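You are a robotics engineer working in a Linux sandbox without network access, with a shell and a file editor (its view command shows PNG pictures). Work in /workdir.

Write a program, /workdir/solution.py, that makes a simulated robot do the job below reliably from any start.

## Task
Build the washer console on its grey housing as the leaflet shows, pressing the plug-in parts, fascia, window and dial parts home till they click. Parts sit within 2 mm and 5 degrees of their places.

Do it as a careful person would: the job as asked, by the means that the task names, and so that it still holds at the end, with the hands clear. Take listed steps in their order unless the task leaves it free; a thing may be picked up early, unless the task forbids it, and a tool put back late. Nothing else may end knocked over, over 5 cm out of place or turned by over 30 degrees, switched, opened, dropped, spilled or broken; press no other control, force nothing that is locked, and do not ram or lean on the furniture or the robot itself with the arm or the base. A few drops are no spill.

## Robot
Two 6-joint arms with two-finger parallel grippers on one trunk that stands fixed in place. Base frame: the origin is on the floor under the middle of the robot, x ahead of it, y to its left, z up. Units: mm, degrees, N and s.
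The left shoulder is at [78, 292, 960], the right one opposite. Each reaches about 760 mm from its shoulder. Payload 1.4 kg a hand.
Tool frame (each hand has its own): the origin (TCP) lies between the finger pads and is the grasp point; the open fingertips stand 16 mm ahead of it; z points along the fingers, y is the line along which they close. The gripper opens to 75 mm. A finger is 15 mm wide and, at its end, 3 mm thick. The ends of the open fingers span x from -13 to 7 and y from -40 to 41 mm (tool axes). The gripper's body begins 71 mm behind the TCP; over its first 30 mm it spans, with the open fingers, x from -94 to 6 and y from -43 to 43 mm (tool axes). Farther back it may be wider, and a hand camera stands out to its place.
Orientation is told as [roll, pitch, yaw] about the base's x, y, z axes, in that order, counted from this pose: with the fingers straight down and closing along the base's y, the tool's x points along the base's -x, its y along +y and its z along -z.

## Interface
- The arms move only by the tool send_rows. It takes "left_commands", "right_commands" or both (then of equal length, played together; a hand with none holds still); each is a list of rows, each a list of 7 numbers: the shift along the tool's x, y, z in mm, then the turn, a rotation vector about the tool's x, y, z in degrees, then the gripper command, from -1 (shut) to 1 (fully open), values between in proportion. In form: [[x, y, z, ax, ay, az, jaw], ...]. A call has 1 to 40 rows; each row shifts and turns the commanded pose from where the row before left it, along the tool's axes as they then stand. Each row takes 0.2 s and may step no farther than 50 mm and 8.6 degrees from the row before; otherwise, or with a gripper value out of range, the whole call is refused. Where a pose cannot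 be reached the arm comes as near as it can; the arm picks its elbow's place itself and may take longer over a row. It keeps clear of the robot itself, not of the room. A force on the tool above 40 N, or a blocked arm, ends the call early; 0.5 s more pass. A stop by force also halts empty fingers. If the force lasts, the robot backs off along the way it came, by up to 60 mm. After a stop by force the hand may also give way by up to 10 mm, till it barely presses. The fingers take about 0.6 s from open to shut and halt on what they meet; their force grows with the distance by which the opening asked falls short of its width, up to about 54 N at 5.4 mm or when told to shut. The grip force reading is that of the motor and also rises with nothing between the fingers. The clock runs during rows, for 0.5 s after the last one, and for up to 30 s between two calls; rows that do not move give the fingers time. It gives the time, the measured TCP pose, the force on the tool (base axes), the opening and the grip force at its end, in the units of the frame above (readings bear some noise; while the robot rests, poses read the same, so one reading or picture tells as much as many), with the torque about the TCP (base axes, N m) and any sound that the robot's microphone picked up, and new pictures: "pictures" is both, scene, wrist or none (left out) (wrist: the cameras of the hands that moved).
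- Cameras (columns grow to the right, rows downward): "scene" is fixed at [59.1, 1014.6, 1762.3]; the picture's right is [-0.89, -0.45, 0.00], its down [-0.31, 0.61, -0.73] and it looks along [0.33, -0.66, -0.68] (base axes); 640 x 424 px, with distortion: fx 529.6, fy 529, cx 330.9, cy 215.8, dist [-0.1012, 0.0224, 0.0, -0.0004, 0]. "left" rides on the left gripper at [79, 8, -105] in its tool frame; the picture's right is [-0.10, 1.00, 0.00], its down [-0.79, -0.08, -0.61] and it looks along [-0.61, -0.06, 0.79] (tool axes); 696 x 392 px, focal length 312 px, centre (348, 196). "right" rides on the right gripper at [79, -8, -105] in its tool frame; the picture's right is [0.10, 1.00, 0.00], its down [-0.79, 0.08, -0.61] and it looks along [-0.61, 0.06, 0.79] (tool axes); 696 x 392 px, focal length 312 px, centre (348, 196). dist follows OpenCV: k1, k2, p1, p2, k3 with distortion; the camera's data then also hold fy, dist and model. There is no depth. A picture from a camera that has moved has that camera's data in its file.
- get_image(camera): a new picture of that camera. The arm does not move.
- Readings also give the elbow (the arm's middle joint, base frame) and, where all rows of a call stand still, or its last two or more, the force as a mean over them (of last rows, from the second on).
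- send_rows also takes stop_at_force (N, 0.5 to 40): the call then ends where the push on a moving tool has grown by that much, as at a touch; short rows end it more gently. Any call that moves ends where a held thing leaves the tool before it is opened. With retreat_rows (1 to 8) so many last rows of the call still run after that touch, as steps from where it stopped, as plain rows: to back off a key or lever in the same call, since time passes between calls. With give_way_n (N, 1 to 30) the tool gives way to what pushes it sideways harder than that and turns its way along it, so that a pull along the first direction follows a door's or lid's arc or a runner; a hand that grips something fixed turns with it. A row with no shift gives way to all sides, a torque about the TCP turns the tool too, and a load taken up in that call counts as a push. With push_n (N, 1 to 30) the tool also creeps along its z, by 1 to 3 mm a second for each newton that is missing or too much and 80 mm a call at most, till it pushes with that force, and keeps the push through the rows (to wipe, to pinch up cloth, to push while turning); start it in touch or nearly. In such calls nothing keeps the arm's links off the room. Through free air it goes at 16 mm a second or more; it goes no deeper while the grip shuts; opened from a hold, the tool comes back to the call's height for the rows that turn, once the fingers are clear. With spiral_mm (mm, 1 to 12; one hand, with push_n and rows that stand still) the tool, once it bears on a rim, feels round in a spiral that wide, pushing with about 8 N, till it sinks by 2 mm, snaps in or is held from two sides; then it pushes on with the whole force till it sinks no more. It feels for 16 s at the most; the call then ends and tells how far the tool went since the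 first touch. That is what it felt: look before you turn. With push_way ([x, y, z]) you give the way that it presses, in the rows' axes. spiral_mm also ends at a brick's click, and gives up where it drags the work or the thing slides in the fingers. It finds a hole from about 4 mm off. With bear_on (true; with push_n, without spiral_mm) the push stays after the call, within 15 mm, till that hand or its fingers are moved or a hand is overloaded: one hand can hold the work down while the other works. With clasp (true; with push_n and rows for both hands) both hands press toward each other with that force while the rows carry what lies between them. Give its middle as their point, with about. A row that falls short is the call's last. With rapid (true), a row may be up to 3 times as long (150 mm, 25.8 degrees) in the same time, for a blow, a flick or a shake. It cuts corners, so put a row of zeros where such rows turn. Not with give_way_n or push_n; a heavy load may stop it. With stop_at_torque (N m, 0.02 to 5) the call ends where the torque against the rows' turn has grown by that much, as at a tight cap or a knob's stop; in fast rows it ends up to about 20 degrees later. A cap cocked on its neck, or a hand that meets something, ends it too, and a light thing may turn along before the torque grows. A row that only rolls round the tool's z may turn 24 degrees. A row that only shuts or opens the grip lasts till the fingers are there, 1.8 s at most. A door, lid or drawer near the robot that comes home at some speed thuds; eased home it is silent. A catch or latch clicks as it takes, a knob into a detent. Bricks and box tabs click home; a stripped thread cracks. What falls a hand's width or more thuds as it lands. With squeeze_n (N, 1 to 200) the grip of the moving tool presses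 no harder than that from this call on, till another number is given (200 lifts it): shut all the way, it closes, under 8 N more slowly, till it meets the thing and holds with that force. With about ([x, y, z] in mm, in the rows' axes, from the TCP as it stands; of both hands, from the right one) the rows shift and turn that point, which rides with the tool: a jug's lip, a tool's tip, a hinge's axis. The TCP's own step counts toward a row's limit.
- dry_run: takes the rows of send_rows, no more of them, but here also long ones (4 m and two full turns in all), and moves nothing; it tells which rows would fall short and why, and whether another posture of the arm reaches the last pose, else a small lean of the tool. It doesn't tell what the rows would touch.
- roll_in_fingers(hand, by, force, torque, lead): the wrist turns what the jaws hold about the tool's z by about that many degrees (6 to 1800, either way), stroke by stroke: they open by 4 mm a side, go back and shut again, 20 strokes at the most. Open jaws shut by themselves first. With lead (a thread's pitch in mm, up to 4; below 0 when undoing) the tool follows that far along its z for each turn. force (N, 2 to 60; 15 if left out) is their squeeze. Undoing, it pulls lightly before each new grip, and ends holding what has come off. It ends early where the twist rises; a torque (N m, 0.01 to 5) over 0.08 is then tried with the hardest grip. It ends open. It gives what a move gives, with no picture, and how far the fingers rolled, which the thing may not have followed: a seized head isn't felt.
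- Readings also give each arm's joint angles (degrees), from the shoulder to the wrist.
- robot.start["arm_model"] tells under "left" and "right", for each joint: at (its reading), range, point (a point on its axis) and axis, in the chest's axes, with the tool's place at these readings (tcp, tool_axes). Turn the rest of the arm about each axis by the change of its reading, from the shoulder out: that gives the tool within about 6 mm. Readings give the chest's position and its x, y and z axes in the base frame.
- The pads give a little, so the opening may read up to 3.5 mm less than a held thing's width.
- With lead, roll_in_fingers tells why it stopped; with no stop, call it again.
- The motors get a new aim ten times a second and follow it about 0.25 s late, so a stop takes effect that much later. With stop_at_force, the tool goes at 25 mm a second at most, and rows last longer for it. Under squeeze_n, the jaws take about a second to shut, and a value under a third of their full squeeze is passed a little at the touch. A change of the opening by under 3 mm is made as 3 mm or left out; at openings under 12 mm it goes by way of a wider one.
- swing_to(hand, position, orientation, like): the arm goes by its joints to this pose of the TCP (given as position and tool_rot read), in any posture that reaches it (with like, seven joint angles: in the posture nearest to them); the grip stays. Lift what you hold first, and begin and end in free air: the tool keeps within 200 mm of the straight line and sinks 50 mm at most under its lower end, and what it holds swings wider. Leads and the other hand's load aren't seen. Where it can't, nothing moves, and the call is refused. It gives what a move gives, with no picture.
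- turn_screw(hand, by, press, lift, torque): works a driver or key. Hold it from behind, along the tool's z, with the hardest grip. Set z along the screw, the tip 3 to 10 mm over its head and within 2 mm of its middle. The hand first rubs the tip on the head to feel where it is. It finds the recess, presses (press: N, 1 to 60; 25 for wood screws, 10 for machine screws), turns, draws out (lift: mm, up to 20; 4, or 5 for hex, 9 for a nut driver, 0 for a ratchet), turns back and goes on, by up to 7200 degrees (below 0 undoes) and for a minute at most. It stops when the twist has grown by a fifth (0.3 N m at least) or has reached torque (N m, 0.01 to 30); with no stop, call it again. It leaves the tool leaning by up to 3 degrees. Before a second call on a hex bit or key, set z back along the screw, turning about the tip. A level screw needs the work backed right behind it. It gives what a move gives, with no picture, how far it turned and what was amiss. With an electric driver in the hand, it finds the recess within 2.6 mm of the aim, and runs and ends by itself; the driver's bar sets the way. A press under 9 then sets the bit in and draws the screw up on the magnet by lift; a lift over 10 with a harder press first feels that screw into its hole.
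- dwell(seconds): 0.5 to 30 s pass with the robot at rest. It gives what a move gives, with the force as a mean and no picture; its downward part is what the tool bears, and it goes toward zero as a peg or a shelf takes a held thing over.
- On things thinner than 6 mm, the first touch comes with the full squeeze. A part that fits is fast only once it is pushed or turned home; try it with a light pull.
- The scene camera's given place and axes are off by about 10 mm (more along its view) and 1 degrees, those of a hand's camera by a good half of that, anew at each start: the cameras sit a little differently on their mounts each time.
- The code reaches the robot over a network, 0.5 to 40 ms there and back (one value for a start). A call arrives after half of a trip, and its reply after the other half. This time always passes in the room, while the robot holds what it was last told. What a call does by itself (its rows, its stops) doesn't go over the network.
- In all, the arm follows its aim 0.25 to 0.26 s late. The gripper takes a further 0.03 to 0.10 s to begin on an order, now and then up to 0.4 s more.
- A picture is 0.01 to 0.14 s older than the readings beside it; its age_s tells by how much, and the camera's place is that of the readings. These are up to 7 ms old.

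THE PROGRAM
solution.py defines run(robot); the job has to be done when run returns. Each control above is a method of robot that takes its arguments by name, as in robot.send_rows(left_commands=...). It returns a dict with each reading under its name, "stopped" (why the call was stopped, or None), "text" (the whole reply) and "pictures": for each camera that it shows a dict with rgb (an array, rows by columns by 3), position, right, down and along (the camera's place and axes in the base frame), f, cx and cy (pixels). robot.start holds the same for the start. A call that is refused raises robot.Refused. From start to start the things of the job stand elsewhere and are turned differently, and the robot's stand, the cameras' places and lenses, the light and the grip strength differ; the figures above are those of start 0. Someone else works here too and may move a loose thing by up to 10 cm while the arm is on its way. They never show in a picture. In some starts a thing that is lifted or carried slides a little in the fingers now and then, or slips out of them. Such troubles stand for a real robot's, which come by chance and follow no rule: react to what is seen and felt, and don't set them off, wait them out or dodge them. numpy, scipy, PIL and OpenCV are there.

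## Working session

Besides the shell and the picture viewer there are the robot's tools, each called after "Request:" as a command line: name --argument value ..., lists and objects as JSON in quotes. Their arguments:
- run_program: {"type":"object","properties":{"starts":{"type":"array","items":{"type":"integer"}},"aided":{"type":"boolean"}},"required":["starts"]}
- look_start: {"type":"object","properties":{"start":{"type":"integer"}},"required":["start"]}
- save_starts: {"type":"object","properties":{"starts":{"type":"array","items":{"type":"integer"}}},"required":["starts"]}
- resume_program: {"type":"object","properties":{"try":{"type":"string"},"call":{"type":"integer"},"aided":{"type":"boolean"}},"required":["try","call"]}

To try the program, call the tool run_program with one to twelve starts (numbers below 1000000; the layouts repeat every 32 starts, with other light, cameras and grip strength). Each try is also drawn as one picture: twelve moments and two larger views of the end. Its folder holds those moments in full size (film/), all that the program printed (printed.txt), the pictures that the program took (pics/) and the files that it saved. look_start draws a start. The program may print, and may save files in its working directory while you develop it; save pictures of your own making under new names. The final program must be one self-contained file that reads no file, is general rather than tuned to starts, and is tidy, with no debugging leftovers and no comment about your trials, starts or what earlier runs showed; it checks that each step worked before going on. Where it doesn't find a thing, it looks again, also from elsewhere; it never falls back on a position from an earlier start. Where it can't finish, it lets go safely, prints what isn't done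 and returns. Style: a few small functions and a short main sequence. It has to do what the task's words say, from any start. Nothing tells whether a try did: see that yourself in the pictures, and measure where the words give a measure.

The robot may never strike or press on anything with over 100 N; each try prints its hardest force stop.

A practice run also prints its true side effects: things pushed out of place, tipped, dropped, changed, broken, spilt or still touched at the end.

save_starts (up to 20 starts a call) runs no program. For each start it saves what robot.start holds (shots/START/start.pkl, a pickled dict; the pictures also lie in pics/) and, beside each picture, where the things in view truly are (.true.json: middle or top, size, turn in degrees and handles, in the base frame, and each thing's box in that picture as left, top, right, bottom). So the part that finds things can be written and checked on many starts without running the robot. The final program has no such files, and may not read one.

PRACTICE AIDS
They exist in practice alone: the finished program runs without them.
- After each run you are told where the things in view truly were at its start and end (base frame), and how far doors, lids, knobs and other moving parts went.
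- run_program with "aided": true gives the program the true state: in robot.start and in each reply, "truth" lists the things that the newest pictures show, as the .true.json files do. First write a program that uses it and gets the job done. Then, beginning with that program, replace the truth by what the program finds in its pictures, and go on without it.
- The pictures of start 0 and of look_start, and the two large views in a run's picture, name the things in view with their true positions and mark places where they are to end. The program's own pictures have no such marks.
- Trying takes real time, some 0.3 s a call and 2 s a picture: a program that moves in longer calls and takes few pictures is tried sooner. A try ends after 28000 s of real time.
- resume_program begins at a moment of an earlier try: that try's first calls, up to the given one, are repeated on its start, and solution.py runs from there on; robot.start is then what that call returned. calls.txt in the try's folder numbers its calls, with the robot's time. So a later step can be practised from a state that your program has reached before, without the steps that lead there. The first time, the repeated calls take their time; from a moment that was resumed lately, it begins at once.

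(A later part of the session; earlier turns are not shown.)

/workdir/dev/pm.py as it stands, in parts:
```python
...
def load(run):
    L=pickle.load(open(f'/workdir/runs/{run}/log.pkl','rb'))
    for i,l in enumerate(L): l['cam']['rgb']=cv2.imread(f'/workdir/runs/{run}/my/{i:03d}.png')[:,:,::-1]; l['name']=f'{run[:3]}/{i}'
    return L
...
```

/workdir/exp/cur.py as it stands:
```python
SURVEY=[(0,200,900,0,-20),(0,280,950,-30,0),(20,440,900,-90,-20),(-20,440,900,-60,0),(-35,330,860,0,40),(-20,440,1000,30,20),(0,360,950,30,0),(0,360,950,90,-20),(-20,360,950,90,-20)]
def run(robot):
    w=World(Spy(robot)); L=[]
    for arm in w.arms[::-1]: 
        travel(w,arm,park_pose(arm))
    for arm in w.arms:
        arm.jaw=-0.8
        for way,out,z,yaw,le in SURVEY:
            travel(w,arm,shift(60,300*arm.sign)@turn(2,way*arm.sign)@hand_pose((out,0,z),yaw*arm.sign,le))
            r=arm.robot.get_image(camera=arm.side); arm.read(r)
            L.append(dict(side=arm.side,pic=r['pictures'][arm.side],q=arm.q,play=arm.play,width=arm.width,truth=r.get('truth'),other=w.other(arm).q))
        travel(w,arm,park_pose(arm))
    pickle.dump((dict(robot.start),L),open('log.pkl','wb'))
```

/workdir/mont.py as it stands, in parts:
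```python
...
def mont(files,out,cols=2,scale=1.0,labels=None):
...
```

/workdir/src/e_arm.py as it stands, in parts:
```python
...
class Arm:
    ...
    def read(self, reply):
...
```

Request:
run_program --starts '[0,2,3,5,7,8,12,17,18,21,25,31]' --aided true

```text
start 0: the program crashed; ended at 10 s after 7 calls; force stops 0; side effects: none; picture: runs/030_start0/film.png
truly, at the start (base frame, mm): console housing middle [525.0, 98.0, 749.0], turned -92.0 degrees; circuit board middle [421.0, 101.0, 763.0], turned -99.0 degrees; key frame middle [644.0, 387.0, 746.0], turned 55.0 degrees; red push key middle [322.0, 87.0, 755.0], turned 20.0 degrees; blue push key middle [320.0, 34.0, 755.0], turned -145.0 degrees; grey push key middle [299.0, -25.0, 755.0], turned 16.0 degrees; grey push key middle [637.0, -159.0, 755.0], turned 135.0 degrees; grey push key middle [314.0, 152.0, 755.0], turned -109.0 degrees; green push key middle [307.0, 203.0, 755.0], turned 119.0 degrees; light ring middle [464.0, -297.0, 751.0], turned -50.0 degrees; console fascia middle [639.0, 110.0, 756.0], turned -86.0 degrees; relay middle [320.0, 255.0, 747.0], turned 159.0 degrees; relay middle [347.0, 299.0, 747.0], turned 139.0 degrees; film capacitor middle [582.0, 519.0, 745.0], turned 115.0 degrees; buzzer middle [403.0, 273.0, 748.0], turned 99.0 degrees; time display middle [429.0, 363.0, 746.0], turned 144.0 degrees
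truly, at the end (base frame, mm): console housing middle [525.0, 98.0, 749.0], turned -92.0 degrees; circuit board middle [421.0, 101.0, 763.0], turned -99.0 degrees; key frame middle [644.0, 387.0, 746.0], turned 55.0 degrees; red push key middle [322.0, 87.0, 755.0], turned 20.0 degrees; blue push key middle [320.0, 34.0, 755.0], turned -145.0 degrees; grey push key middle [299.0, -25.0, 755.0], turned 16.0 degrees; grey push key middle [637.0, -159.0, 755.0], turned 135.0 degrees; grey push key middle [314.0, 152.0, 755.0], turned -109.0 degrees; green push key middle [307.0, 203.0, 755.0], turned 119.0 degrees; light ring middle [464.0, -297.0, 751.0], turned -50.0 degrees; console fascia middle [639.0, 110.0, 756.0], turned -86.0 degrees; relay middle [320.0, 255.0, 747.0], turned 159.0 degrees; relay middle [347.0, 299.0, 747.0], turned 139.0 degrees; film capacitor middle [582.0, 519.0, 745.0], turned 115.0 degrees; buzzer middle [403.0, 273.0, 748.0], turned 99.0 degrees; time display middle [429.0, 363.0, 746.0], turned 144.0 degrees
Traceback (most recent call last):
  File "<string>", line 10, in run
  File "/workdir/src/e_arm.py", line 64, in read
    self.reply, self.width = reply, reply[self.side + "_grip_width"]
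                                    ~~~~~^^^^^^^^^^^^^^^^^^^^^^^^^^^
KeyError: 'left_grip_width'

start 2: the program crashed; ended at 9 s after 7 calls; force stops 0; side effects: none; picture: runs/030_start2/film.png
truly, at the start (base frame, mm): console housing middle [423.0, -53.0, 749.0], turned -88.0 degrees; circuit board middle [297.0, -45.0, 763.0], turned -106.0 degrees; key frame middle [513.0, 264.0, 746.0], turned -86.0 degrees; red push key middle [572.0, 80.0, 755.0], turned 89.0 degrees; blue push key middle [277.0, 339.0, 755.0], turned 57.0 degrees; grey push key middle [569.0, 31.0, 755.0], turned 118.0 degrees; grey push key middle [422.0, -462.0, 755.0], turned 143.0 degrees; grey push key middle [201.0, 195.0, 755.0], turned 119.0 degrees; green push key middle [280.0, 147.0, 755.0], turned -112.0 degrees; light ring middle [504.0, -463.0, 751.0], turned 0.0 degrees; console fascia middle [505.0, -50.0, 756.0], turned -90.0 degrees; relay middle [207.0, 127.0, 747.0], turned 3.0 degrees; relay middle [446.0, 356.0, 747.0], turned 84.0 degrees; film capacitor middle [638.0, 218.0, 745.0], turned -140.0 degrees; buzzer middle [214.0, 273.0, 748.0], turned -145.0 degrees; time display middle [583.0, 328.0, 746.0], turned 109.0 degrees
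truly, at the end (base frame, mm): console housing middle [423.0, -53.0, 749.0], turned -88.0 degrees; circuit board middle [297.0, -45.0, 763.0], turned -106.0 degrees; key frame middle [513.0, 264.0, 746.0], turned -86.0 degrees; red push key middle [572.0, 80.0, 755.0], turned 89.0 degrees; blue push key middle [277.0, 339.0, 755.0], turned 57.0 degrees; grey push key middle [569.0, 31.0, 755.0], turned 118.0 degrees; grey push key middle [422.0, -462.0, 755.0], turned 143.0 degrees; grey push key middle [201.0, 195.0, 755.0], turned 119.0 degrees; green push key middle [280.0, 147.0, 755.0], turned -112.0 degrees; light ring middle [504.0, -463.0, 751.0], turned 0.0 degrees; console fascia middle [505.0, -50.0, 756.0], turned -90.0 degrees; relay middle [207.0, 127.0, 747.0], turned 3.0 degrees; relay middle [446.0, 356.0, 747.0], turned 84.0 degrees; film capacitor middle [638.0, 218.0, 745.0], turned -140.0 degrees; buzzer middle [214.0, 273.0, 748.0], turned -145.0 degrees; time display middle [583.0, 328.0, 746.0], turned 109.0 degrees
Traceback (most recent call last):
  File "<string>", line 10, in run
  File "/workdir/src/e_arm.py", line 64, in read
    self.reply, self.width = reply, reply[self.side + "_grip_width"]
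                                    ~~~~~^^^^^^^^^^^^^^^^^^^^^^^^^^^
KeyError: 'left_grip_width'

start 3: the program crashed; ended at 13 s after 7 calls; force stops 0; side effects: none; picture: runs/030_start3/film.png
truly, at the start (base frame, mm): console housing middle [465.0, -86.0, 749.0], turned -91.0 degrees; circuit board middle [379.0, -108.0, 763.0], turned -95.0 degrees; key frame middle [730.0, 189.0, 746.0], turned -179.0 degrees; red push key middle [286.0, -251.0, 755.0], turned -63.0 degrees; blue push key middle [245.0, -295.0, 755.0], turned -63.0 degrees; grey push key middle [251.0, -105.0, 755.0], turned -14.0 degrees; grey push key middle [287.0, -206.0, 755.0], turned 30.0 degrees; grey push key middle [307.0, -5.0, 755.0], turned 93.0 degrees; green push key middle [251.0, -1.0, 755.0], turned 44.0 degrees; light ring middle [546.0, -511.0, 751.0], turned -79.0 degrees; console fascia middle [555.0, -100.0, 756.0], turned -90.0 degrees; relay middle [375.0, 257.0, 752.0], turned 175.0 degrees; relay middle [283.0, 147.0, 747.0], turned 156.0 degrees; film capacitor middle [508.0, 308.0, 745.0], turned -121.0 degrees; buzzer middle [618.0, -98.0, 748.0], turned 34.0 degrees; time display middle [559.0, 147.0, 746.0], turned 98.0 degrees
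truly, at the end (base frame, mm): console housing middle [465.0, -86.0, 749.0], turned -91.0 degrees; circuit board middle [379.0, -108.0, 763.0], turned -95.0 degrees; key frame middle [730.0, 189.0, 746.0], turned -179.0 degrees; red push key middle [286.0, -251.0, 755.0], turned -63.0 degrees; blue push key middle [245.0, -295.0, 755.0], turned -63.0 degrees; grey push key middle [251.0, -105.0, 755.0], turned -14.0 degrees; grey push key middle [287.0, -206.0, 755.0], turned 30.0 degrees; grey push key middle [307.0, -5.0, 755.0], turned 93.0 degrees; green push key middle [251.0, -1.0, 755.0], turned 44.0 degrees; light ring middle [546.0, -511.0, 751.0], turned -79.0 degrees; console fascia middle [555.0, -100.0, 756.0], turned -90.0 degrees; relay middle [375.0, 257.0, 752.0], turned 175.0 degrees; relay middle [283.0, 147.0, 747.0], turned 156.0 degrees; film capacitor middle [508.0, 308.0, 745.0], turned -121.0 degrees; time display middle [559.0, 147.0, 746.0], turned 98.0 degrees; display window middle [448.0, -448.0, 754.0], turned -100.0 degrees
Traceback (most recent call last):
  File "<string>", line 10, in run
  File "/workdir/src/e_arm.py", line 64, in read
    self.reply, self.width = reply, reply[self.side + "_grip_width"]
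                                    ~~~~~^^^^^^^^^^^^^^^^^^^^^^^^^^^
KeyError: 'left_grip_width'

start 5: the program crashed; ended at 11 s after 7 calls; force stops 0; side effects: none; picture: runs/030_start5/film.png
truly, at the start (base frame, mm): console housing middle [567.0, 7.0, 749.0], turned -92.0 degrees; circuit board middle [480.0, 2.0, 762.0], turned 91.0 degrees; key frame middle [705.0, 286.0, 746.0], turned -63.0 degrees; red push key middle [347.0, -33.0, 755.0], turned -73.0 degrees; blue push key middle [482.0, 231.0, 755.0], turned 137.0 degrees; grey push key middle [391.0, 184.0, 755.0], turned -56.0 degrees; grey push key middle [407.0, -88.0, 755.0], turned 46.0 degrees; grey push key middle [407.0, 283.0, 755.0], turned -170.0 degrees; green push key middle [359.0, -98.0, 755.0], turned 139.0 degrees; light ring middle [802.0, -349.0, 751.0], turned -64.0 degrees; console fascia middle [676.0, 26.0, 756.0], turned -88.0 degrees; relay middle [399.0, 137.0, 747.0], turned 137.0 degrees; relay middle [348.0, 127.0, 747.0], turned 164.0 degrees; film capacitor middle [741.0, 1.0, 745.0], turned -140.0 degrees; buzzer middle [447.0, 194.0, 748.0], turned 173.0 degrees; time display middle [448.0, 346.0, 746.0], turned -104.0 degrees
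truly, at the end (base frame, mm): console housing middle [567.0, 7.0, 749.0], turned -92.0 degrees; circuit board middle [480.0, 2.0, 762.0], turned 91.0 degrees; key frame middle [705.0, 286.0, 746.0], turned -63.0 degrees; red push key middle [347.0, -33.0, 755.0], turned -73.0 degrees; blue push key middle [482.0, 231.0, 755.0], turned 137.0 degrees; grey push key middle [391.0, 184.0, 755.0], turned -56.0 degrees; grey push key middle [407.0, -88.0, 755.0], turned 46.0 degrees; grey push key middle [407.0, 283.0, 755.0], turned -170.0 degrees; light ring middle [802.0, -349.0, 751.0], turned -64.0 degrees; console fascia middle [676.0, 26.0, 756.0], turned -88.0 degrees; relay middle [399.0, 137.0, 747.0], turned 137.0 degrees; relay middle [348.0, 127.0, 747.0], turned 164.0 degrees; film capacitor middle [741.0, 1.0, 745.0], turned -140.0 degrees; buzzer middle [447.0, 194.0, 748.0], turned 173.0 degrees; time display middle [448.0, 346.0, 746.0], turned -104.0 degrees; selector rotor middle [465.0, -294.0, 750.0], turned -126.0 degrees
Traceback (most recent call last):
  File "<string>", line 10, in run
  File "/workdir/src/e_arm.py", line 64, in read
    self.reply, self.width = reply, reply[self.side + "_grip_width"]
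                                    ~~~~~^^^^^^^^^^^^^^^^^^^^^^^^^^^
KeyError: 'left_grip_width'

start 7: the program crashed; ended at 11 s after 7 calls; force stops 0; side effects: none; picture: runs/030_start7/film.png
truly, at the start (base frame, mm): console housing middle [513.0, 109.0, 749.0], turned -94.0 degrees; circuit board middle [355.0, 386.0, 751.0], turned 75.0 degrees; key frame middle [607.0, 423.0, 746.0], turned -89.0 degrees; red push key middle [437.0, 395.0, 755.0], turned 162.0 degrees; blue push key middle [363.0, 160.0, 755.0], turned -161.0 degrees; grey push key middle [294.0, 212.0, 755.0], turned -40.0 degrees; grey push key middle [312.0, -239.0, 755.0], turned 85.0 degrees; grey push key middle [405.0, -123.0, 755.0], turned -79.0 degrees; green push key middle [315.0, -39.0, 755.0], turned 167.0 degrees; light ring middle [334.0, -151.0, 751.0], turned 95.0 degrees; console fascia middle [623.0, 132.0, 756.0], turned -89.0 degrees; relay middle [710.0, 375.0, 747.0], turned -77.0 degrees; relay middle [352.0, 209.0, 747.0], turned 72.0 degrees; film capacitor middle [567.0, 514.0, 745.0], turned 162.0 degrees; buzzer middle [363.0, 114.0, 748.0], turned -131.0 degrees; time display middle [652.0, 354.0, 746.0], turned 87.0 degrees
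truly, at the end (base frame, mm): console housing middle [513.0, 109.0, 749.0], turned -94.0 degrees; circuit board middle [355.0, 386.0, 751.0], turned 75.0 degrees; key frame middle [607.0, 423.0, 746.0], turned -89.0 degrees; red push key middle [437.0, 395.0, 755.0], turned 162.0 degrees; blue push key middle [363.0, 160.0, 755.0], turned -161.0 degrees; grey push key middle [294.0, 212.0, 755.0], turned -40.0 degrees; green push key middle [315.0, -39.0, 755.0], turned 167.0 degrees; console fascia middle [623.0, 132.0, 756.0], turned -89.0 degrees; relay middle [710.0, 375.0, 747.0], turned -77.0 degrees; relay middle [352.0, 209.0, 747.0], turned 72.0 degrees; film capacitor middle [567.0, 514.0, 745.0], turned 162.0 degrees; buzzer middle [363.0, 114.0, 748.0], turned -131.0 degrees; time display middle [652.0, 354.0, 746.0], turned 87.0 degrees; selector rotor middle [698.0, -158.0, 750.0], turned -148.0 degrees; display window middle [553.0, -190.0, 754.0], turned -93.0 degrees; dial bezel middle [330.0, 23.0, 745.0], turned 95.0 degrees
Traceback (most recent call last):
  File "<string>", line 10, in run
  File "/workdir/src/e_arm.py", line 64, in read
    self.reply, self.width = reply, reply[self.side + "_grip_width"]
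                                    ~~~~~^^^^^^^^^^^^^^^^^^^^^^^^^^^
KeyError: 'left_grip_width'

start 8: the program crashed; ended at 13 s after 7 calls; force stops 0; side effects: none; picture: runs/030_start8/film.png
truly, at the start (base frame, mm): console housing middle [393.0, 52.0, 749.0], turned -88.0 degrees; circuit board middle [315.0, 50.0, 763.0], turned -90.0 degrees; key frame middle [615.0, 275.0, 746.0], turned -5.0 degrees; red push key middle [317.0, -131.0, 755.0], turned -114.0 degrees; blue push key middle [241.0, 274.0, 755.0], turned 132.0 degrees; grey push key middle [247.0, 200.0, 755.0], turned -82.0 degrees; grey push key middle [229.0, -297.0, 755.0], turned -96.0 degrees; grey push key middle [210.0, 175.0, 755.0], turned 105.0 degrees; green push key middle [190.0, -89.0, 755.0], turned 95.0 degrees; light ring middle [246.0, -99.0, 751.0], turned 44.0 degrees; console fascia middle [499.0, 71.0, 756.0], turned 84.0 degrees; relay middle [583.0, 149.0, 747.0], turned -59.0 degrees; relay middle [335.0, 242.0, 747.0], turned -172.0 degrees; film capacitor middle [207.0, -35.0, 745.0], turned 134.0 degrees; time display middle [385.0, 460.0, 746.0], turned -71.0 degrees; selector rotor middle [214.0, 88.0, 750.0], turned -156.0 degrees
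truly, at the end (base frame, mm): console housing middle [393.0, 52.0, 749.0], turned -88.0 degrees; circuit board middle [315.0, 50.0, 763.0], turned -90.0 degrees; key frame middle [615.0, 275.0, 746.0], turned -5.0 degrees; red push key middle [317.0, -131.0, 755.0], turned -114.0 degrees; blue push key middle [241.0, 274.0, 755.0], turned 132.0 degrees; grey push key middle [247.0, 200.0, 755.0], turned -82.0 degrees; grey push key middle [210.0, 175.0, 755.0], turned 105.0 degrees; green push key middle [190.0, -89.0, 755.0], turned 95.0 degrees; light ring middle [246.0, -99.0, 751.0], turned 44.0 degrees; console fascia middle [499.0, 71.0, 756.0], turned 84.0 degrees; relay middle [583.0, 149.0, 747.0], turned -59.0 degrees; relay middle [335.0, 242.0, 747.0], turned -172.0 degrees; film capacitor middle [207.0, -35.0, 745.0], turned 134.0 degrees; buzzer middle [239.0, 352.0, 748.0], turned 107.0 degrees; time display middle [385.0, 460.0, 746.0], turned -71.0 degrees; selector rotor middle [214.0, 88.0, 750.0], turned -156.0 degrees
Traceback (most recent call last):
  File "<string>", line 10, in run
  File "/workdir/src/e_arm.py", line 64, in read
    self.reply, self.width = reply, reply[self.side + "_grip_width"]
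                                    ~~~~~^^^^^^^^^^^^^^^^^^^^^^^^^^^
KeyError: 'left_grip_width'

start 12: the program crashed; ended at 10 s after 7 calls; force stops 0; side effects: none; picture: runs/030_start12/film.png
truly, at the start (base frame, mm): console housing middle [446.0, 59.0, 749.0], turned -86.0 degrees; circuit board middle [249.0, -174.0, 751.0], turned 91.0 degrees; key frame middle [685.0, 357.0, 746.0], turned 122.0 degrees; red push key middle [613.0, 230.0, 755.0], turned -96.0 degrees; blue push key middle [314.0, 2.0, 755.0], turned -99.0 degrees; grey push key middle [604.0, 332.0, 755.0], turned 92.0 degrees; grey push key middle [605.0, -121.0, 755.0], turned 150.0 degrees; grey push key middle [253.0, 132.0, 755.0], turned -37.0 degrees; green push key middle [355.0, 250.0, 755.0], turned 93.0 degrees; light ring middle [328.0, -206.0, 751.0], turned 38.0 degrees; console fascia middle [543.0, 46.0, 756.0], turned -90.0 degrees; relay middle [663.0, 246.0, 747.0], turned -158.0 degrees; relay middle [298.0, 157.0, 747.0], turned 109.0 degrees; film capacitor middle [271.0, 95.0, 745.0], turned -83.0 degrees; buzzer middle [634.0, 137.0, 748.0], turned -67.0 degrees; time display middle [354.0, 399.0, 746.0], turned 3.0 degrees
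truly, at the end (base frame, mm): console housing middle [446.0, 59.0, 749.0], turned -86.0 degrees; circuit board middle [249.0, -174.0, 751.0], turned 91.0 degrees; key frame middle [685.0, 357.0, 746.0], turned 122.0 degrees; red push key middle [613.0, 230.0, 755.0], turned -96.0 degrees; blue push key middle [314.0, 2.0, 755.0], turned -99.0 degrees; grey push key middle [604.0, 332.0, 755.0], turned 92.0 degrees; grey push key middle [605.0, -121.0, 755.0], turned 150.0 degrees; grey push key middle [253.0, 132.0, 755.0], turned -37.0 degrees; green push key middle [355.0, 250.0, 755.0], turned 93.0 degrees; light ring middle [328.0, -206.0, 751.0], turned 38.0 degrees; console fascia middle [543.0, 46.0, 756.0], turned -90.0 degrees; relay middle [663.0, 246.0, 747.0], turned -158.0 degrees; relay middle [298.0, 157.0, 747.0], turned 109.0 degrees; film capacitor middle [271.0, 95.0, 745.0], turned -83.0 degrees; buzzer middle [634.0, 137.0, 748.0], turned -67.0 degrees; time display middle [354.0, 399.0, 746.0], turned 3.0 degrees
Traceback (most recent call last):
  File "<string>", line 10, in run
  File "/workdir/src/e_arm.py", line 64, in read
    self.reply, self.width = reply, reply[self.side + "_grip_width"]
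                                    ~~~~~^^^^^^^^^^^^^^^^^^^^^^^^^^^
KeyError: 'left_grip_width'

start 17: the program crashed; ended at 13 s after 7 calls; force stops 0; side effects: none; picture: runs/030_start17/film.png
truly, at the start (base frame, mm): console housing middle [449.0, -22.0, 749.0], turned -92.0 degrees; circuit board middle [338.0, -49.0, 763.0], turned -93.0 degrees; key frame middle [608.0, 334.0, 746.0], turned 78.0 degrees; red push key middle [287.0, -236.0, 755.0], turned -131.0 degrees; blue push key middle [243.0, -233.0, 755.0], turned 147.0 degrees; grey push key middle [376.0, 287.0, 755.0], turned -80.0 degrees; grey push key middle [274.0, -93.0, 755.0], turned -34.0 degrees; grey push key middle [452.0, -409.0, 755.0], turned 95.0 degrees; green push key middle [390.0, 166.0, 755.0], turned -109.0 degrees; light ring middle [593.0, -211.0, 751.0], turned -143.0 degrees; console fascia middle [596.0, 24.0, 756.0], turned 91.0 degrees; relay middle [298.0, 323.0, 747.0], turned 65.0 degrees; relay middle [532.0, 51.0, 747.0], turned -17.0 degrees; film capacitor middle [535.0, -112.0, 745.0], turned 2.0 degrees; buzzer middle [547.0, 238.0, 748.0], turned -163.0 degrees; time display middle [319.0, 141.0, 746.0], turned 12.0 degrees
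truly, at the end (base frame, mm): console housing middle [449.0, -22.0, 749.0], turned -92.0 degrees; circuit board middle [338.0, -49.0, 763.0], turned -93.0 degrees; key frame middle [608.0, 334.0, 746.0], turned 78.0 degrees; red push key middle [287.0, -236.0, 755.0], turned -131.0 degrees; blue push key middle [243.0, -233.0, 755.0], turned 147.0 degrees; grey push key middle [376.0, 287.0, 755.0], turned -80.0 degrees; grey push key middle [274.0, -93.0, 755.0], turned -34.0 degrees; grey push key middle [452.0, -409.0, 755.0], turned 95.0 degrees; green push key middle [390.0, 166.0, 755.0], turned -109.0 degrees; light ring middle [593.0, -211.0, 751.0], turned -143.0 degrees; console fascia middle [596.0, 24.0, 756.0], turned 91.0 degrees; relay middle [298.0, 323.0, 747.0], turned 65.0 degrees; relay middle [532.0, 51.0, 747.0], turned -17.0 degrees; film capacitor middle [535.0, -112.0, 745.0], turned 2.0 degrees; time display middle [319.0, 141.0, 746.0], turned 12.0 degrees; selector rotor middle [266.0, 86.0, 750.0], turned 96.0 degrees
Traceback (most recent call last):
  File "<string>", line 10, in run
  File "/workdir/src/e_arm.py", line 64, in read
    self.reply, self.width = reply, reply[self.side + "_grip_width"]
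                                    ~~~~~^^^^^^^^^^^^^^^^^^^^^^^^^^^
KeyError: 'left_grip_width'

start 18: the program crashed; ended at 13 s after 7 calls; force stops 0; side effects: none; picture: runs/030_start18/film.png
truly, at the start (base frame, mm): console housing middle [443.0, -132.0, 749.0], turned -89.0 degrees; circuit board middle [343.0, -163.0, 763.0], turned -95.0 degrees; key frame middle [417.0, 258.0, 746.0], turned -173.0 degrees; red push key middle [252.0, -121.0, 755.0], turned 161.0 degrees; blue push key middle [323.0, 149.0, 755.0], turned -154.0 degrees; grey push key middle [325.0, 35.0, 755.0], turned -174.0 degrees; grey push key middle [247.0, -290.0, 755.0], turned -3.0 degrees; grey push key middle [359.0, -345.0, 755.0], turned 21.0 degrees; green push key middle [612.0, -125.0, 755.0], turned -52.0 degrees; light ring middle [573.0, -382.0, 751.0], turned 84.0 degrees; console fascia middle [523.0, -133.0, 756.0], turned -90.0 degrees; relay middle [604.0, -14.0, 747.0], turned 50.0 degrees; relay middle [628.0, 121.0, 747.0], turned 74.0 degrees; film capacitor middle [700.0, 144.0, 745.0], turned -138.0 degrees; buzzer middle [364.0, 211.0, 748.0], turned 54.0 degrees; time display middle [534.0, 57.0, 746.0], turned 68.0 degrees
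truly, at the end (base frame, mm): console housing middle [443.0, -132.0, 749.0], turned -89.0 degrees; circuit board middle [343.0, -163.0, 763.0], turned -95.0 degrees; key frame middle [417.0, 258.0, 746.0], turned -173.0 degrees; red push key middle [252.0, -121.0, 755.0], turned 161.0 degrees; blue push key middle [323.0, 149.0, 755.0], turned -154.0 degrees; grey push key middle [325.0, 35.0, 755.0], turned -174.0 degrees; grey push key middle [359.0, -345.0, 755.0], turned 21.0 degrees; green push key middle [612.0, -125.0, 755.0], turned -52.0 degrees; light ring middle [573.0, -382.0, 751.0], turned 84.0 degrees; console fascia middle [523.0, -133.0, 756.0], turned -90.0 degrees; relay middle [604.0, -14.0, 747.0], turned 50.0 degrees; relay middle [628.0, 121.0, 747.0], turned 74.0 degrees; film capacitor middle [700.0, 144.0, 745.0], turned -138.0 degrees; time display middle [534.0, 57.0, 746.0], turned 68.0 degrees; display window middle [490.0, -419.0, 754.0], turned -90.0 degrees; dial bezel middle [318.0, -489.0, 745.0], turned 59.0 degrees
Traceback (most recent call last):
  File "<string>", line 10, in run
  File "/workdir/src/e_arm.py", line 64, in read
    self.reply, self.width = reply, reply[self.side + "_grip_width"]
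                                    ~~~~~^^^^^^^^^^^^^^^^^^^^^^^^^^^
KeyError: 'left_grip_width'

start 21: the program crashed; ended at 13 s after 7 calls; force stops 0; side effects: none; picture: runs/030_start21/film.png
truly, at the start (base frame, mm): console housing middle [515.0, 109.0, 749.0], turned -88.0 degrees; circuit board middle [372.0, 114.0, 763.0], turned -88.0 degrees; key frame middle [716.0, 422.0, 746.0], turned 1.0 degrees; red push key middle [355.0, -61.0, 755.0], turned -89.0 degrees; blue push key middle [310.0, 311.0, 755.0], turned 56.0 degrees; grey push key middle [408.0, 329.0, 755.0], turned -144.0 degrees; grey push key middle [398.0, -52.0, 755.0], turned 67.0 degrees; grey push key middle [409.0, 292.0, 755.0], turned -51.0 degrees; green push key middle [366.0, 297.0, 755.0], turned 79.0 degrees; light ring middle [705.0, 162.0, 751.0], turned 42.0 degrees; console fascia middle [605.0, 100.0, 756.0], turned -90.0 degrees; relay middle [435.0, 75.0, 747.0], turned 144.0 degrees; relay middle [305.0, 5.0, 747.0], turned 152.0 degrees; film capacitor middle [304.0, 185.0, 745.0], turned 70.0 degrees; buzzer middle [316.0, 272.0, 748.0], turned 107.0 degrees; time display middle [479.0, 511.0, 746.0], turned -66.0 degrees
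truly, at the end (base frame, mm): console housing middle [515.0, 109.0, 749.0], turned -88.0 degrees; circuit board middle [372.0, 114.0, 763.0], turned -88.0 degrees; key frame middle [716.0, 422.0, 746.0], turned 1.0 degrees; red push key middle [355.0, -61.0, 755.0], turned -89.0 degrees; blue push key middle [310.0, 311.0, 755.0], turned 56.0 degrees; grey push key middle [408.0, 329.0, 755.0], turned -144.0 degrees; grey push key middle [398.0, -52.0, 755.0], turned 67.0 degrees; grey push key middle [409.0, 292.0, 755.0], turned -51.0 degrees; green push key middle [366.0, 297.0, 755.0], turned 79.0 degrees; light ring middle [705.0, 162.0, 751.0], turned 42.0 degrees; console fascia middle [605.0, 100.0, 756.0], turned -90.0 degrees; relay middle [435.0, 75.0, 747.0], turned 144.0 degrees; relay middle [305.0, 5.0, 747.0], turned 152.0 degrees; film capacitor middle [304.0, 185.0, 745.0], turned 70.0 degrees; buzzer middle [316.0, 272.0, 748.0], turned 107.0 degrees; time display middle [479.0, 511.0, 746.0], turned -66.0 degrees
Traceback (most recent call last):
  File "<string>", line 10, in run
  File "/workdir/src/e_arm.py", line 64, in read
    self.reply, self.width = reply, reply[self.side + "_grip_width"]
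                                    ~~~~~^^^^^^^^^^^^^^^^^^^^^^^^^^^
KeyError: 'left_grip_width'

start 25: the program crashed; ended at 13 s after 7 calls; force stops 0; side effects: none; picture: runs/030_start25/film.png
truly, at the start (base frame, mm): console housing middle [510.0, -27.0, 749.0], turned -90.0 degrees; circuit board middle [415.0, -48.0, 763.0], turned -85.0 degrees; key frame middle [697.0, 247.0, 746.0], turned -164.0 degrees; red push key middle [440.0, 239.0, 755.0], turned 147.0 degrees; blue push key middle [309.0, -276.0, 755.0], turned 172.0 degrees; grey push key middle [334.0, -119.0, 755.0], turned -100.0 degrees; grey push key middle [305.0, -383.0, 755.0], turned 100.0 degrees; grey push key middle [304.0, 46.0, 755.0], turned 81.0 degrees; green push key middle [365.0, -232.0, 755.0], turned -99.0 degrees; light ring middle [531.0, -460.0, 751.0], turned 64.0 degrees; console fascia middle [595.0, -47.0, 756.0], turned -90.0 degrees; relay middle [314.0, 97.0, 747.0], turned -11.0 degrees; relay middle [333.0, 156.0, 747.0], turned -61.0 degrees; film capacitor middle [398.0, 123.0, 745.0], turned 70.0 degrees; buzzer middle [322.0, 219.0, 748.0], turned -114.0 degrees; time display middle [355.0, 312.0, 746.0], turned -48.0 degrees
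truly, at the end (base frame, mm): console housing middle [510.0, -27.0, 749.0], turned -90.0 degrees; circuit board middle [415.0, -48.0, 763.0], turned -85.0 degrees; key frame middle [697.0, 247.0, 746.0], turned -164.0 degrees; red push key middle [440.0, 239.0, 755.0], turned 147.0 degrees; blue push key middle [309.0, -276.0, 755.0], turned 172.0 degrees; grey push key middle [334.0, -119.0, 755.0], turned -100.0 degrees; grey push key middle [305.0, -383.0, 755.0], turned 100.0 degrees; grey push key middle [304.0, 46.0, 755.0], turned 81.0 degrees; green push key middle [365.0, -232.0, 755.0], turned -99.0 degrees; light ring middle [531.0, -460.0, 751.0], turned 64.0 degrees; console fascia middle [595.0, -47.0, 756.0], turned -90.0 degrees; relay middle [314.0, 97.0, 747.0], turned -11.0 degrees; relay middle [333.0, 156.0, 747.0], turned -61.0 degrees; film capacitor middle [398.0, 123.0, 745.0], turned 70.0 degrees; buzzer middle [322.0, 219.0, 748.0], turned -114.0 degrees; time display middle [355.0, 312.0, 746.0], turned -48.0 degrees
Traceback (most recent call last):
  File "<string>", line 10, in run
  File "/workdir/src/e_arm.py", line 64, in read
    self.reply, self.width = reply, reply[self.side + "_grip_width"]
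                                    ~~~~~^^^^^^^^^^^^^^^^^^^^^^^^^^^
KeyError: 'left_grip_width'

start 31: the program crashed; ended at 13 s after 7 calls; force stops 0; side effects: none; picture: runs/030_start31/film.png
truly, at the start (base frame, mm): console housing middle [459.0, -103.0, 749.0], turned -96.0 degrees; circuit board middle [350.0, -76.0, 763.0], turned -90.0 degrees; key frame middle [606.0, 180.0, 746.0], turned -85.0 degrees; red push key middle [268.0, 18.0, 755.0], turned 55.0 degrees; blue push key middle [284.0, -124.0, 755.0], turned -100.0 degrees; grey push key middle [278.0, -245.0, 755.0], turned -85.0 degrees; grey push key middle [262.0, -174.0, 755.0], turned 87.0 degrees; grey push key middle [299.0, -200.0, 755.0], turned 95.0 degrees; green push key middle [300.0, 135.0, 755.0], turned -141.0 degrees; light ring middle [620.0, -373.0, 751.0], turned 152.0 degrees; console fascia middle [566.0, -99.0, 756.0], turned -88.0 degrees; relay middle [528.0, 296.0, 747.0], turned -40.0 degrees; relay middle [734.0, 127.0, 747.0], turned 113.0 degrees; film capacitor middle [389.0, 157.0, 745.0], turned 144.0 degrees; buzzer middle [257.0, -75.0, 748.0], turned 10.0 degrees; time display middle [540.0, 167.0, 752.0], turned -69.0 degrees
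truly, at the end (base frame, mm): console housing middle [459.0, -103.0, 749.0], turned -96.0 degrees; circuit board middle [350.0, -76.0, 763.0], turned -90.0 degrees; key frame middle [606.0, 180.0, 746.0], turned -85.0 degrees; red push key middle [268.0, 18.0, 755.0], turned 55.0 degrees; blue push key middle [284.0, -124.0, 755.0], turned -100.0 degrees; grey push key middle [278.0, -245.0, 755.0], turned -85.0 degrees; grey push key middle [262.0, -174.0, 755.0], turned 87.0 degrees; grey push key middle [299.0, -200.0, 755.0], turned 95.0 degrees; green push key middle [300.0, 135.0, 755.0], turned -141.0 degrees; light ring middle [620.0, -373.0, 751.0], turned 152.0 degrees; console fascia middle [566.0, -99.0, 756.0], turned -88.0 degrees; relay middle [528.0, 296.0, 747.0], turned -40.0 degrees; relay middle [734.0, 127.0, 747.0], turned 113.0 degrees; film capacitor middle [389.0, 157.0, 745.0], turned 144.0 degrees; buzzer middle [257.0, -75.0, 748.0], turned 10.0 degrees; time display middle [540.0, 167.0, 752.0], turned -69.0 degrees
Traceback (most recent call last):
  File "<string>", line 10, in run
  File "/workdir/src/e_arm.py", line 64, in read
    self.reply, self.width = reply, reply[self.side + "_grip_width"]
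                                    ~~~~~^^^^^^^^^^^^^^^^^^^^^^^^^^^
KeyError: 'left_grip_width'
```

```bash
cd /workdir; sed -i 's/; arm.read(r)$//' exp/cur.py
```

```text
(no output)
```

Request:
run_program --starts '[3]' --aided true

```text
start 3: the program ran to its end; ended at 69 s after 62 calls; force stops 0; side effects: none; picture: runs/031_start3/film.png
truly, at the start (base frame, mm): console housing middle [465.0, -86.0, 749.0], turned -91.0 degrees; circuit board middle [379.0, -108.0, 763.0], turned -95.0 degrees; key frame middle [730.0, 189.0, 746.0], turned -179.0 degrees; red push key middle [286.0, -251.0, 755.0], turned -63.0 degrees; blue push key middle [245.0, -295.0, 755.0], turned -63.0 degrees; grey push key middle [251.0, -105.0, 755.0], turned -14.0 degrees; grey push key middle [287.0, -206.0, 755.0], turned 30.0 degrees; grey push key middle [307.0, -5.0, 755.0], turned 93.0 degrees; green push key middle [251.0, -1.0, 755.0], turned 44.0 degrees; light ring middle [546.0, -511.0, 751.0], turned -79.0 degrees; console fascia middle [555.0, -100.0, 756.0], turned -90.0 degrees; relay middle [375.0, 257.0, 752.0], turned 175.0 degrees; relay middle [283.0, 147.0, 747.0], turned 156.0 degrees; film capacitor middle [508.0, 308.0, 745.0], turned -121.0 degrees; buzzer middle [618.0, -98.0, 748.0], turned 34.0 degrees; time display middle [559.0, 147.0, 746.0], turned 98.0 degrees
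truly, at the end (base frame, mm): console housing middle [465.0, -86.0, 749.0], turned -91.0 degrees; circuit board middle [379.0, -108.0, 763.0], turned -95.0 degrees; key frame middle [730.0, 189.0, 746.0], turned -179.0 degrees; light ring middle [546.0, -511.0, 751.0], turned -79.0 degrees; console fascia middle [555.0, -100.0, 756.0], turned -90.0 degrees; relay middle [375.0, 257.0, 752.0], turned 175.0 degrees; relay middle [283.0, 147.0, 747.0], turned 156.0 degrees; film capacitor middle [508.0, 308.0, 745.0], turned -121.0 degrees; buzzer middle [618.0, -98.0, 748.0], turned 34.0 degrees; time display middle [559.0, 147.0, 746.0], turned 98.0 degrees; selector rotor middle [623.0, -208.0, 750.0], turned -87.0 degrees; display window middle [448.0, -448.0, 754.0], turned -100.0 degrees; dial bezel middle [648.0, -435.0, 745.0], turned 119.0 degrees; programme grip middle [631.0, -274.0, 749.0], turned 79.0 degrees; centre cap middle [467.0, -267.0, 745.0], turned -77.0 degrees; trim holder middle [425.0, -406.0, 746.0], turned -100.0 degrees
```

```bash
cd /workdir; python3 - <<'EOF'
exec(open('/workdir/dev/lib.py').read())
st,L=pickle.load(open(glob.glob('runs/031*/log.pkl')[0],'rb'))
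mont([np.ascontiguousarray(l['pic']['rgb'][:,:,::-1]) for l in L],'v/a.png',4,0.55,[str(i) for i in range(18)])
EOF
```

```text
(no output)
```

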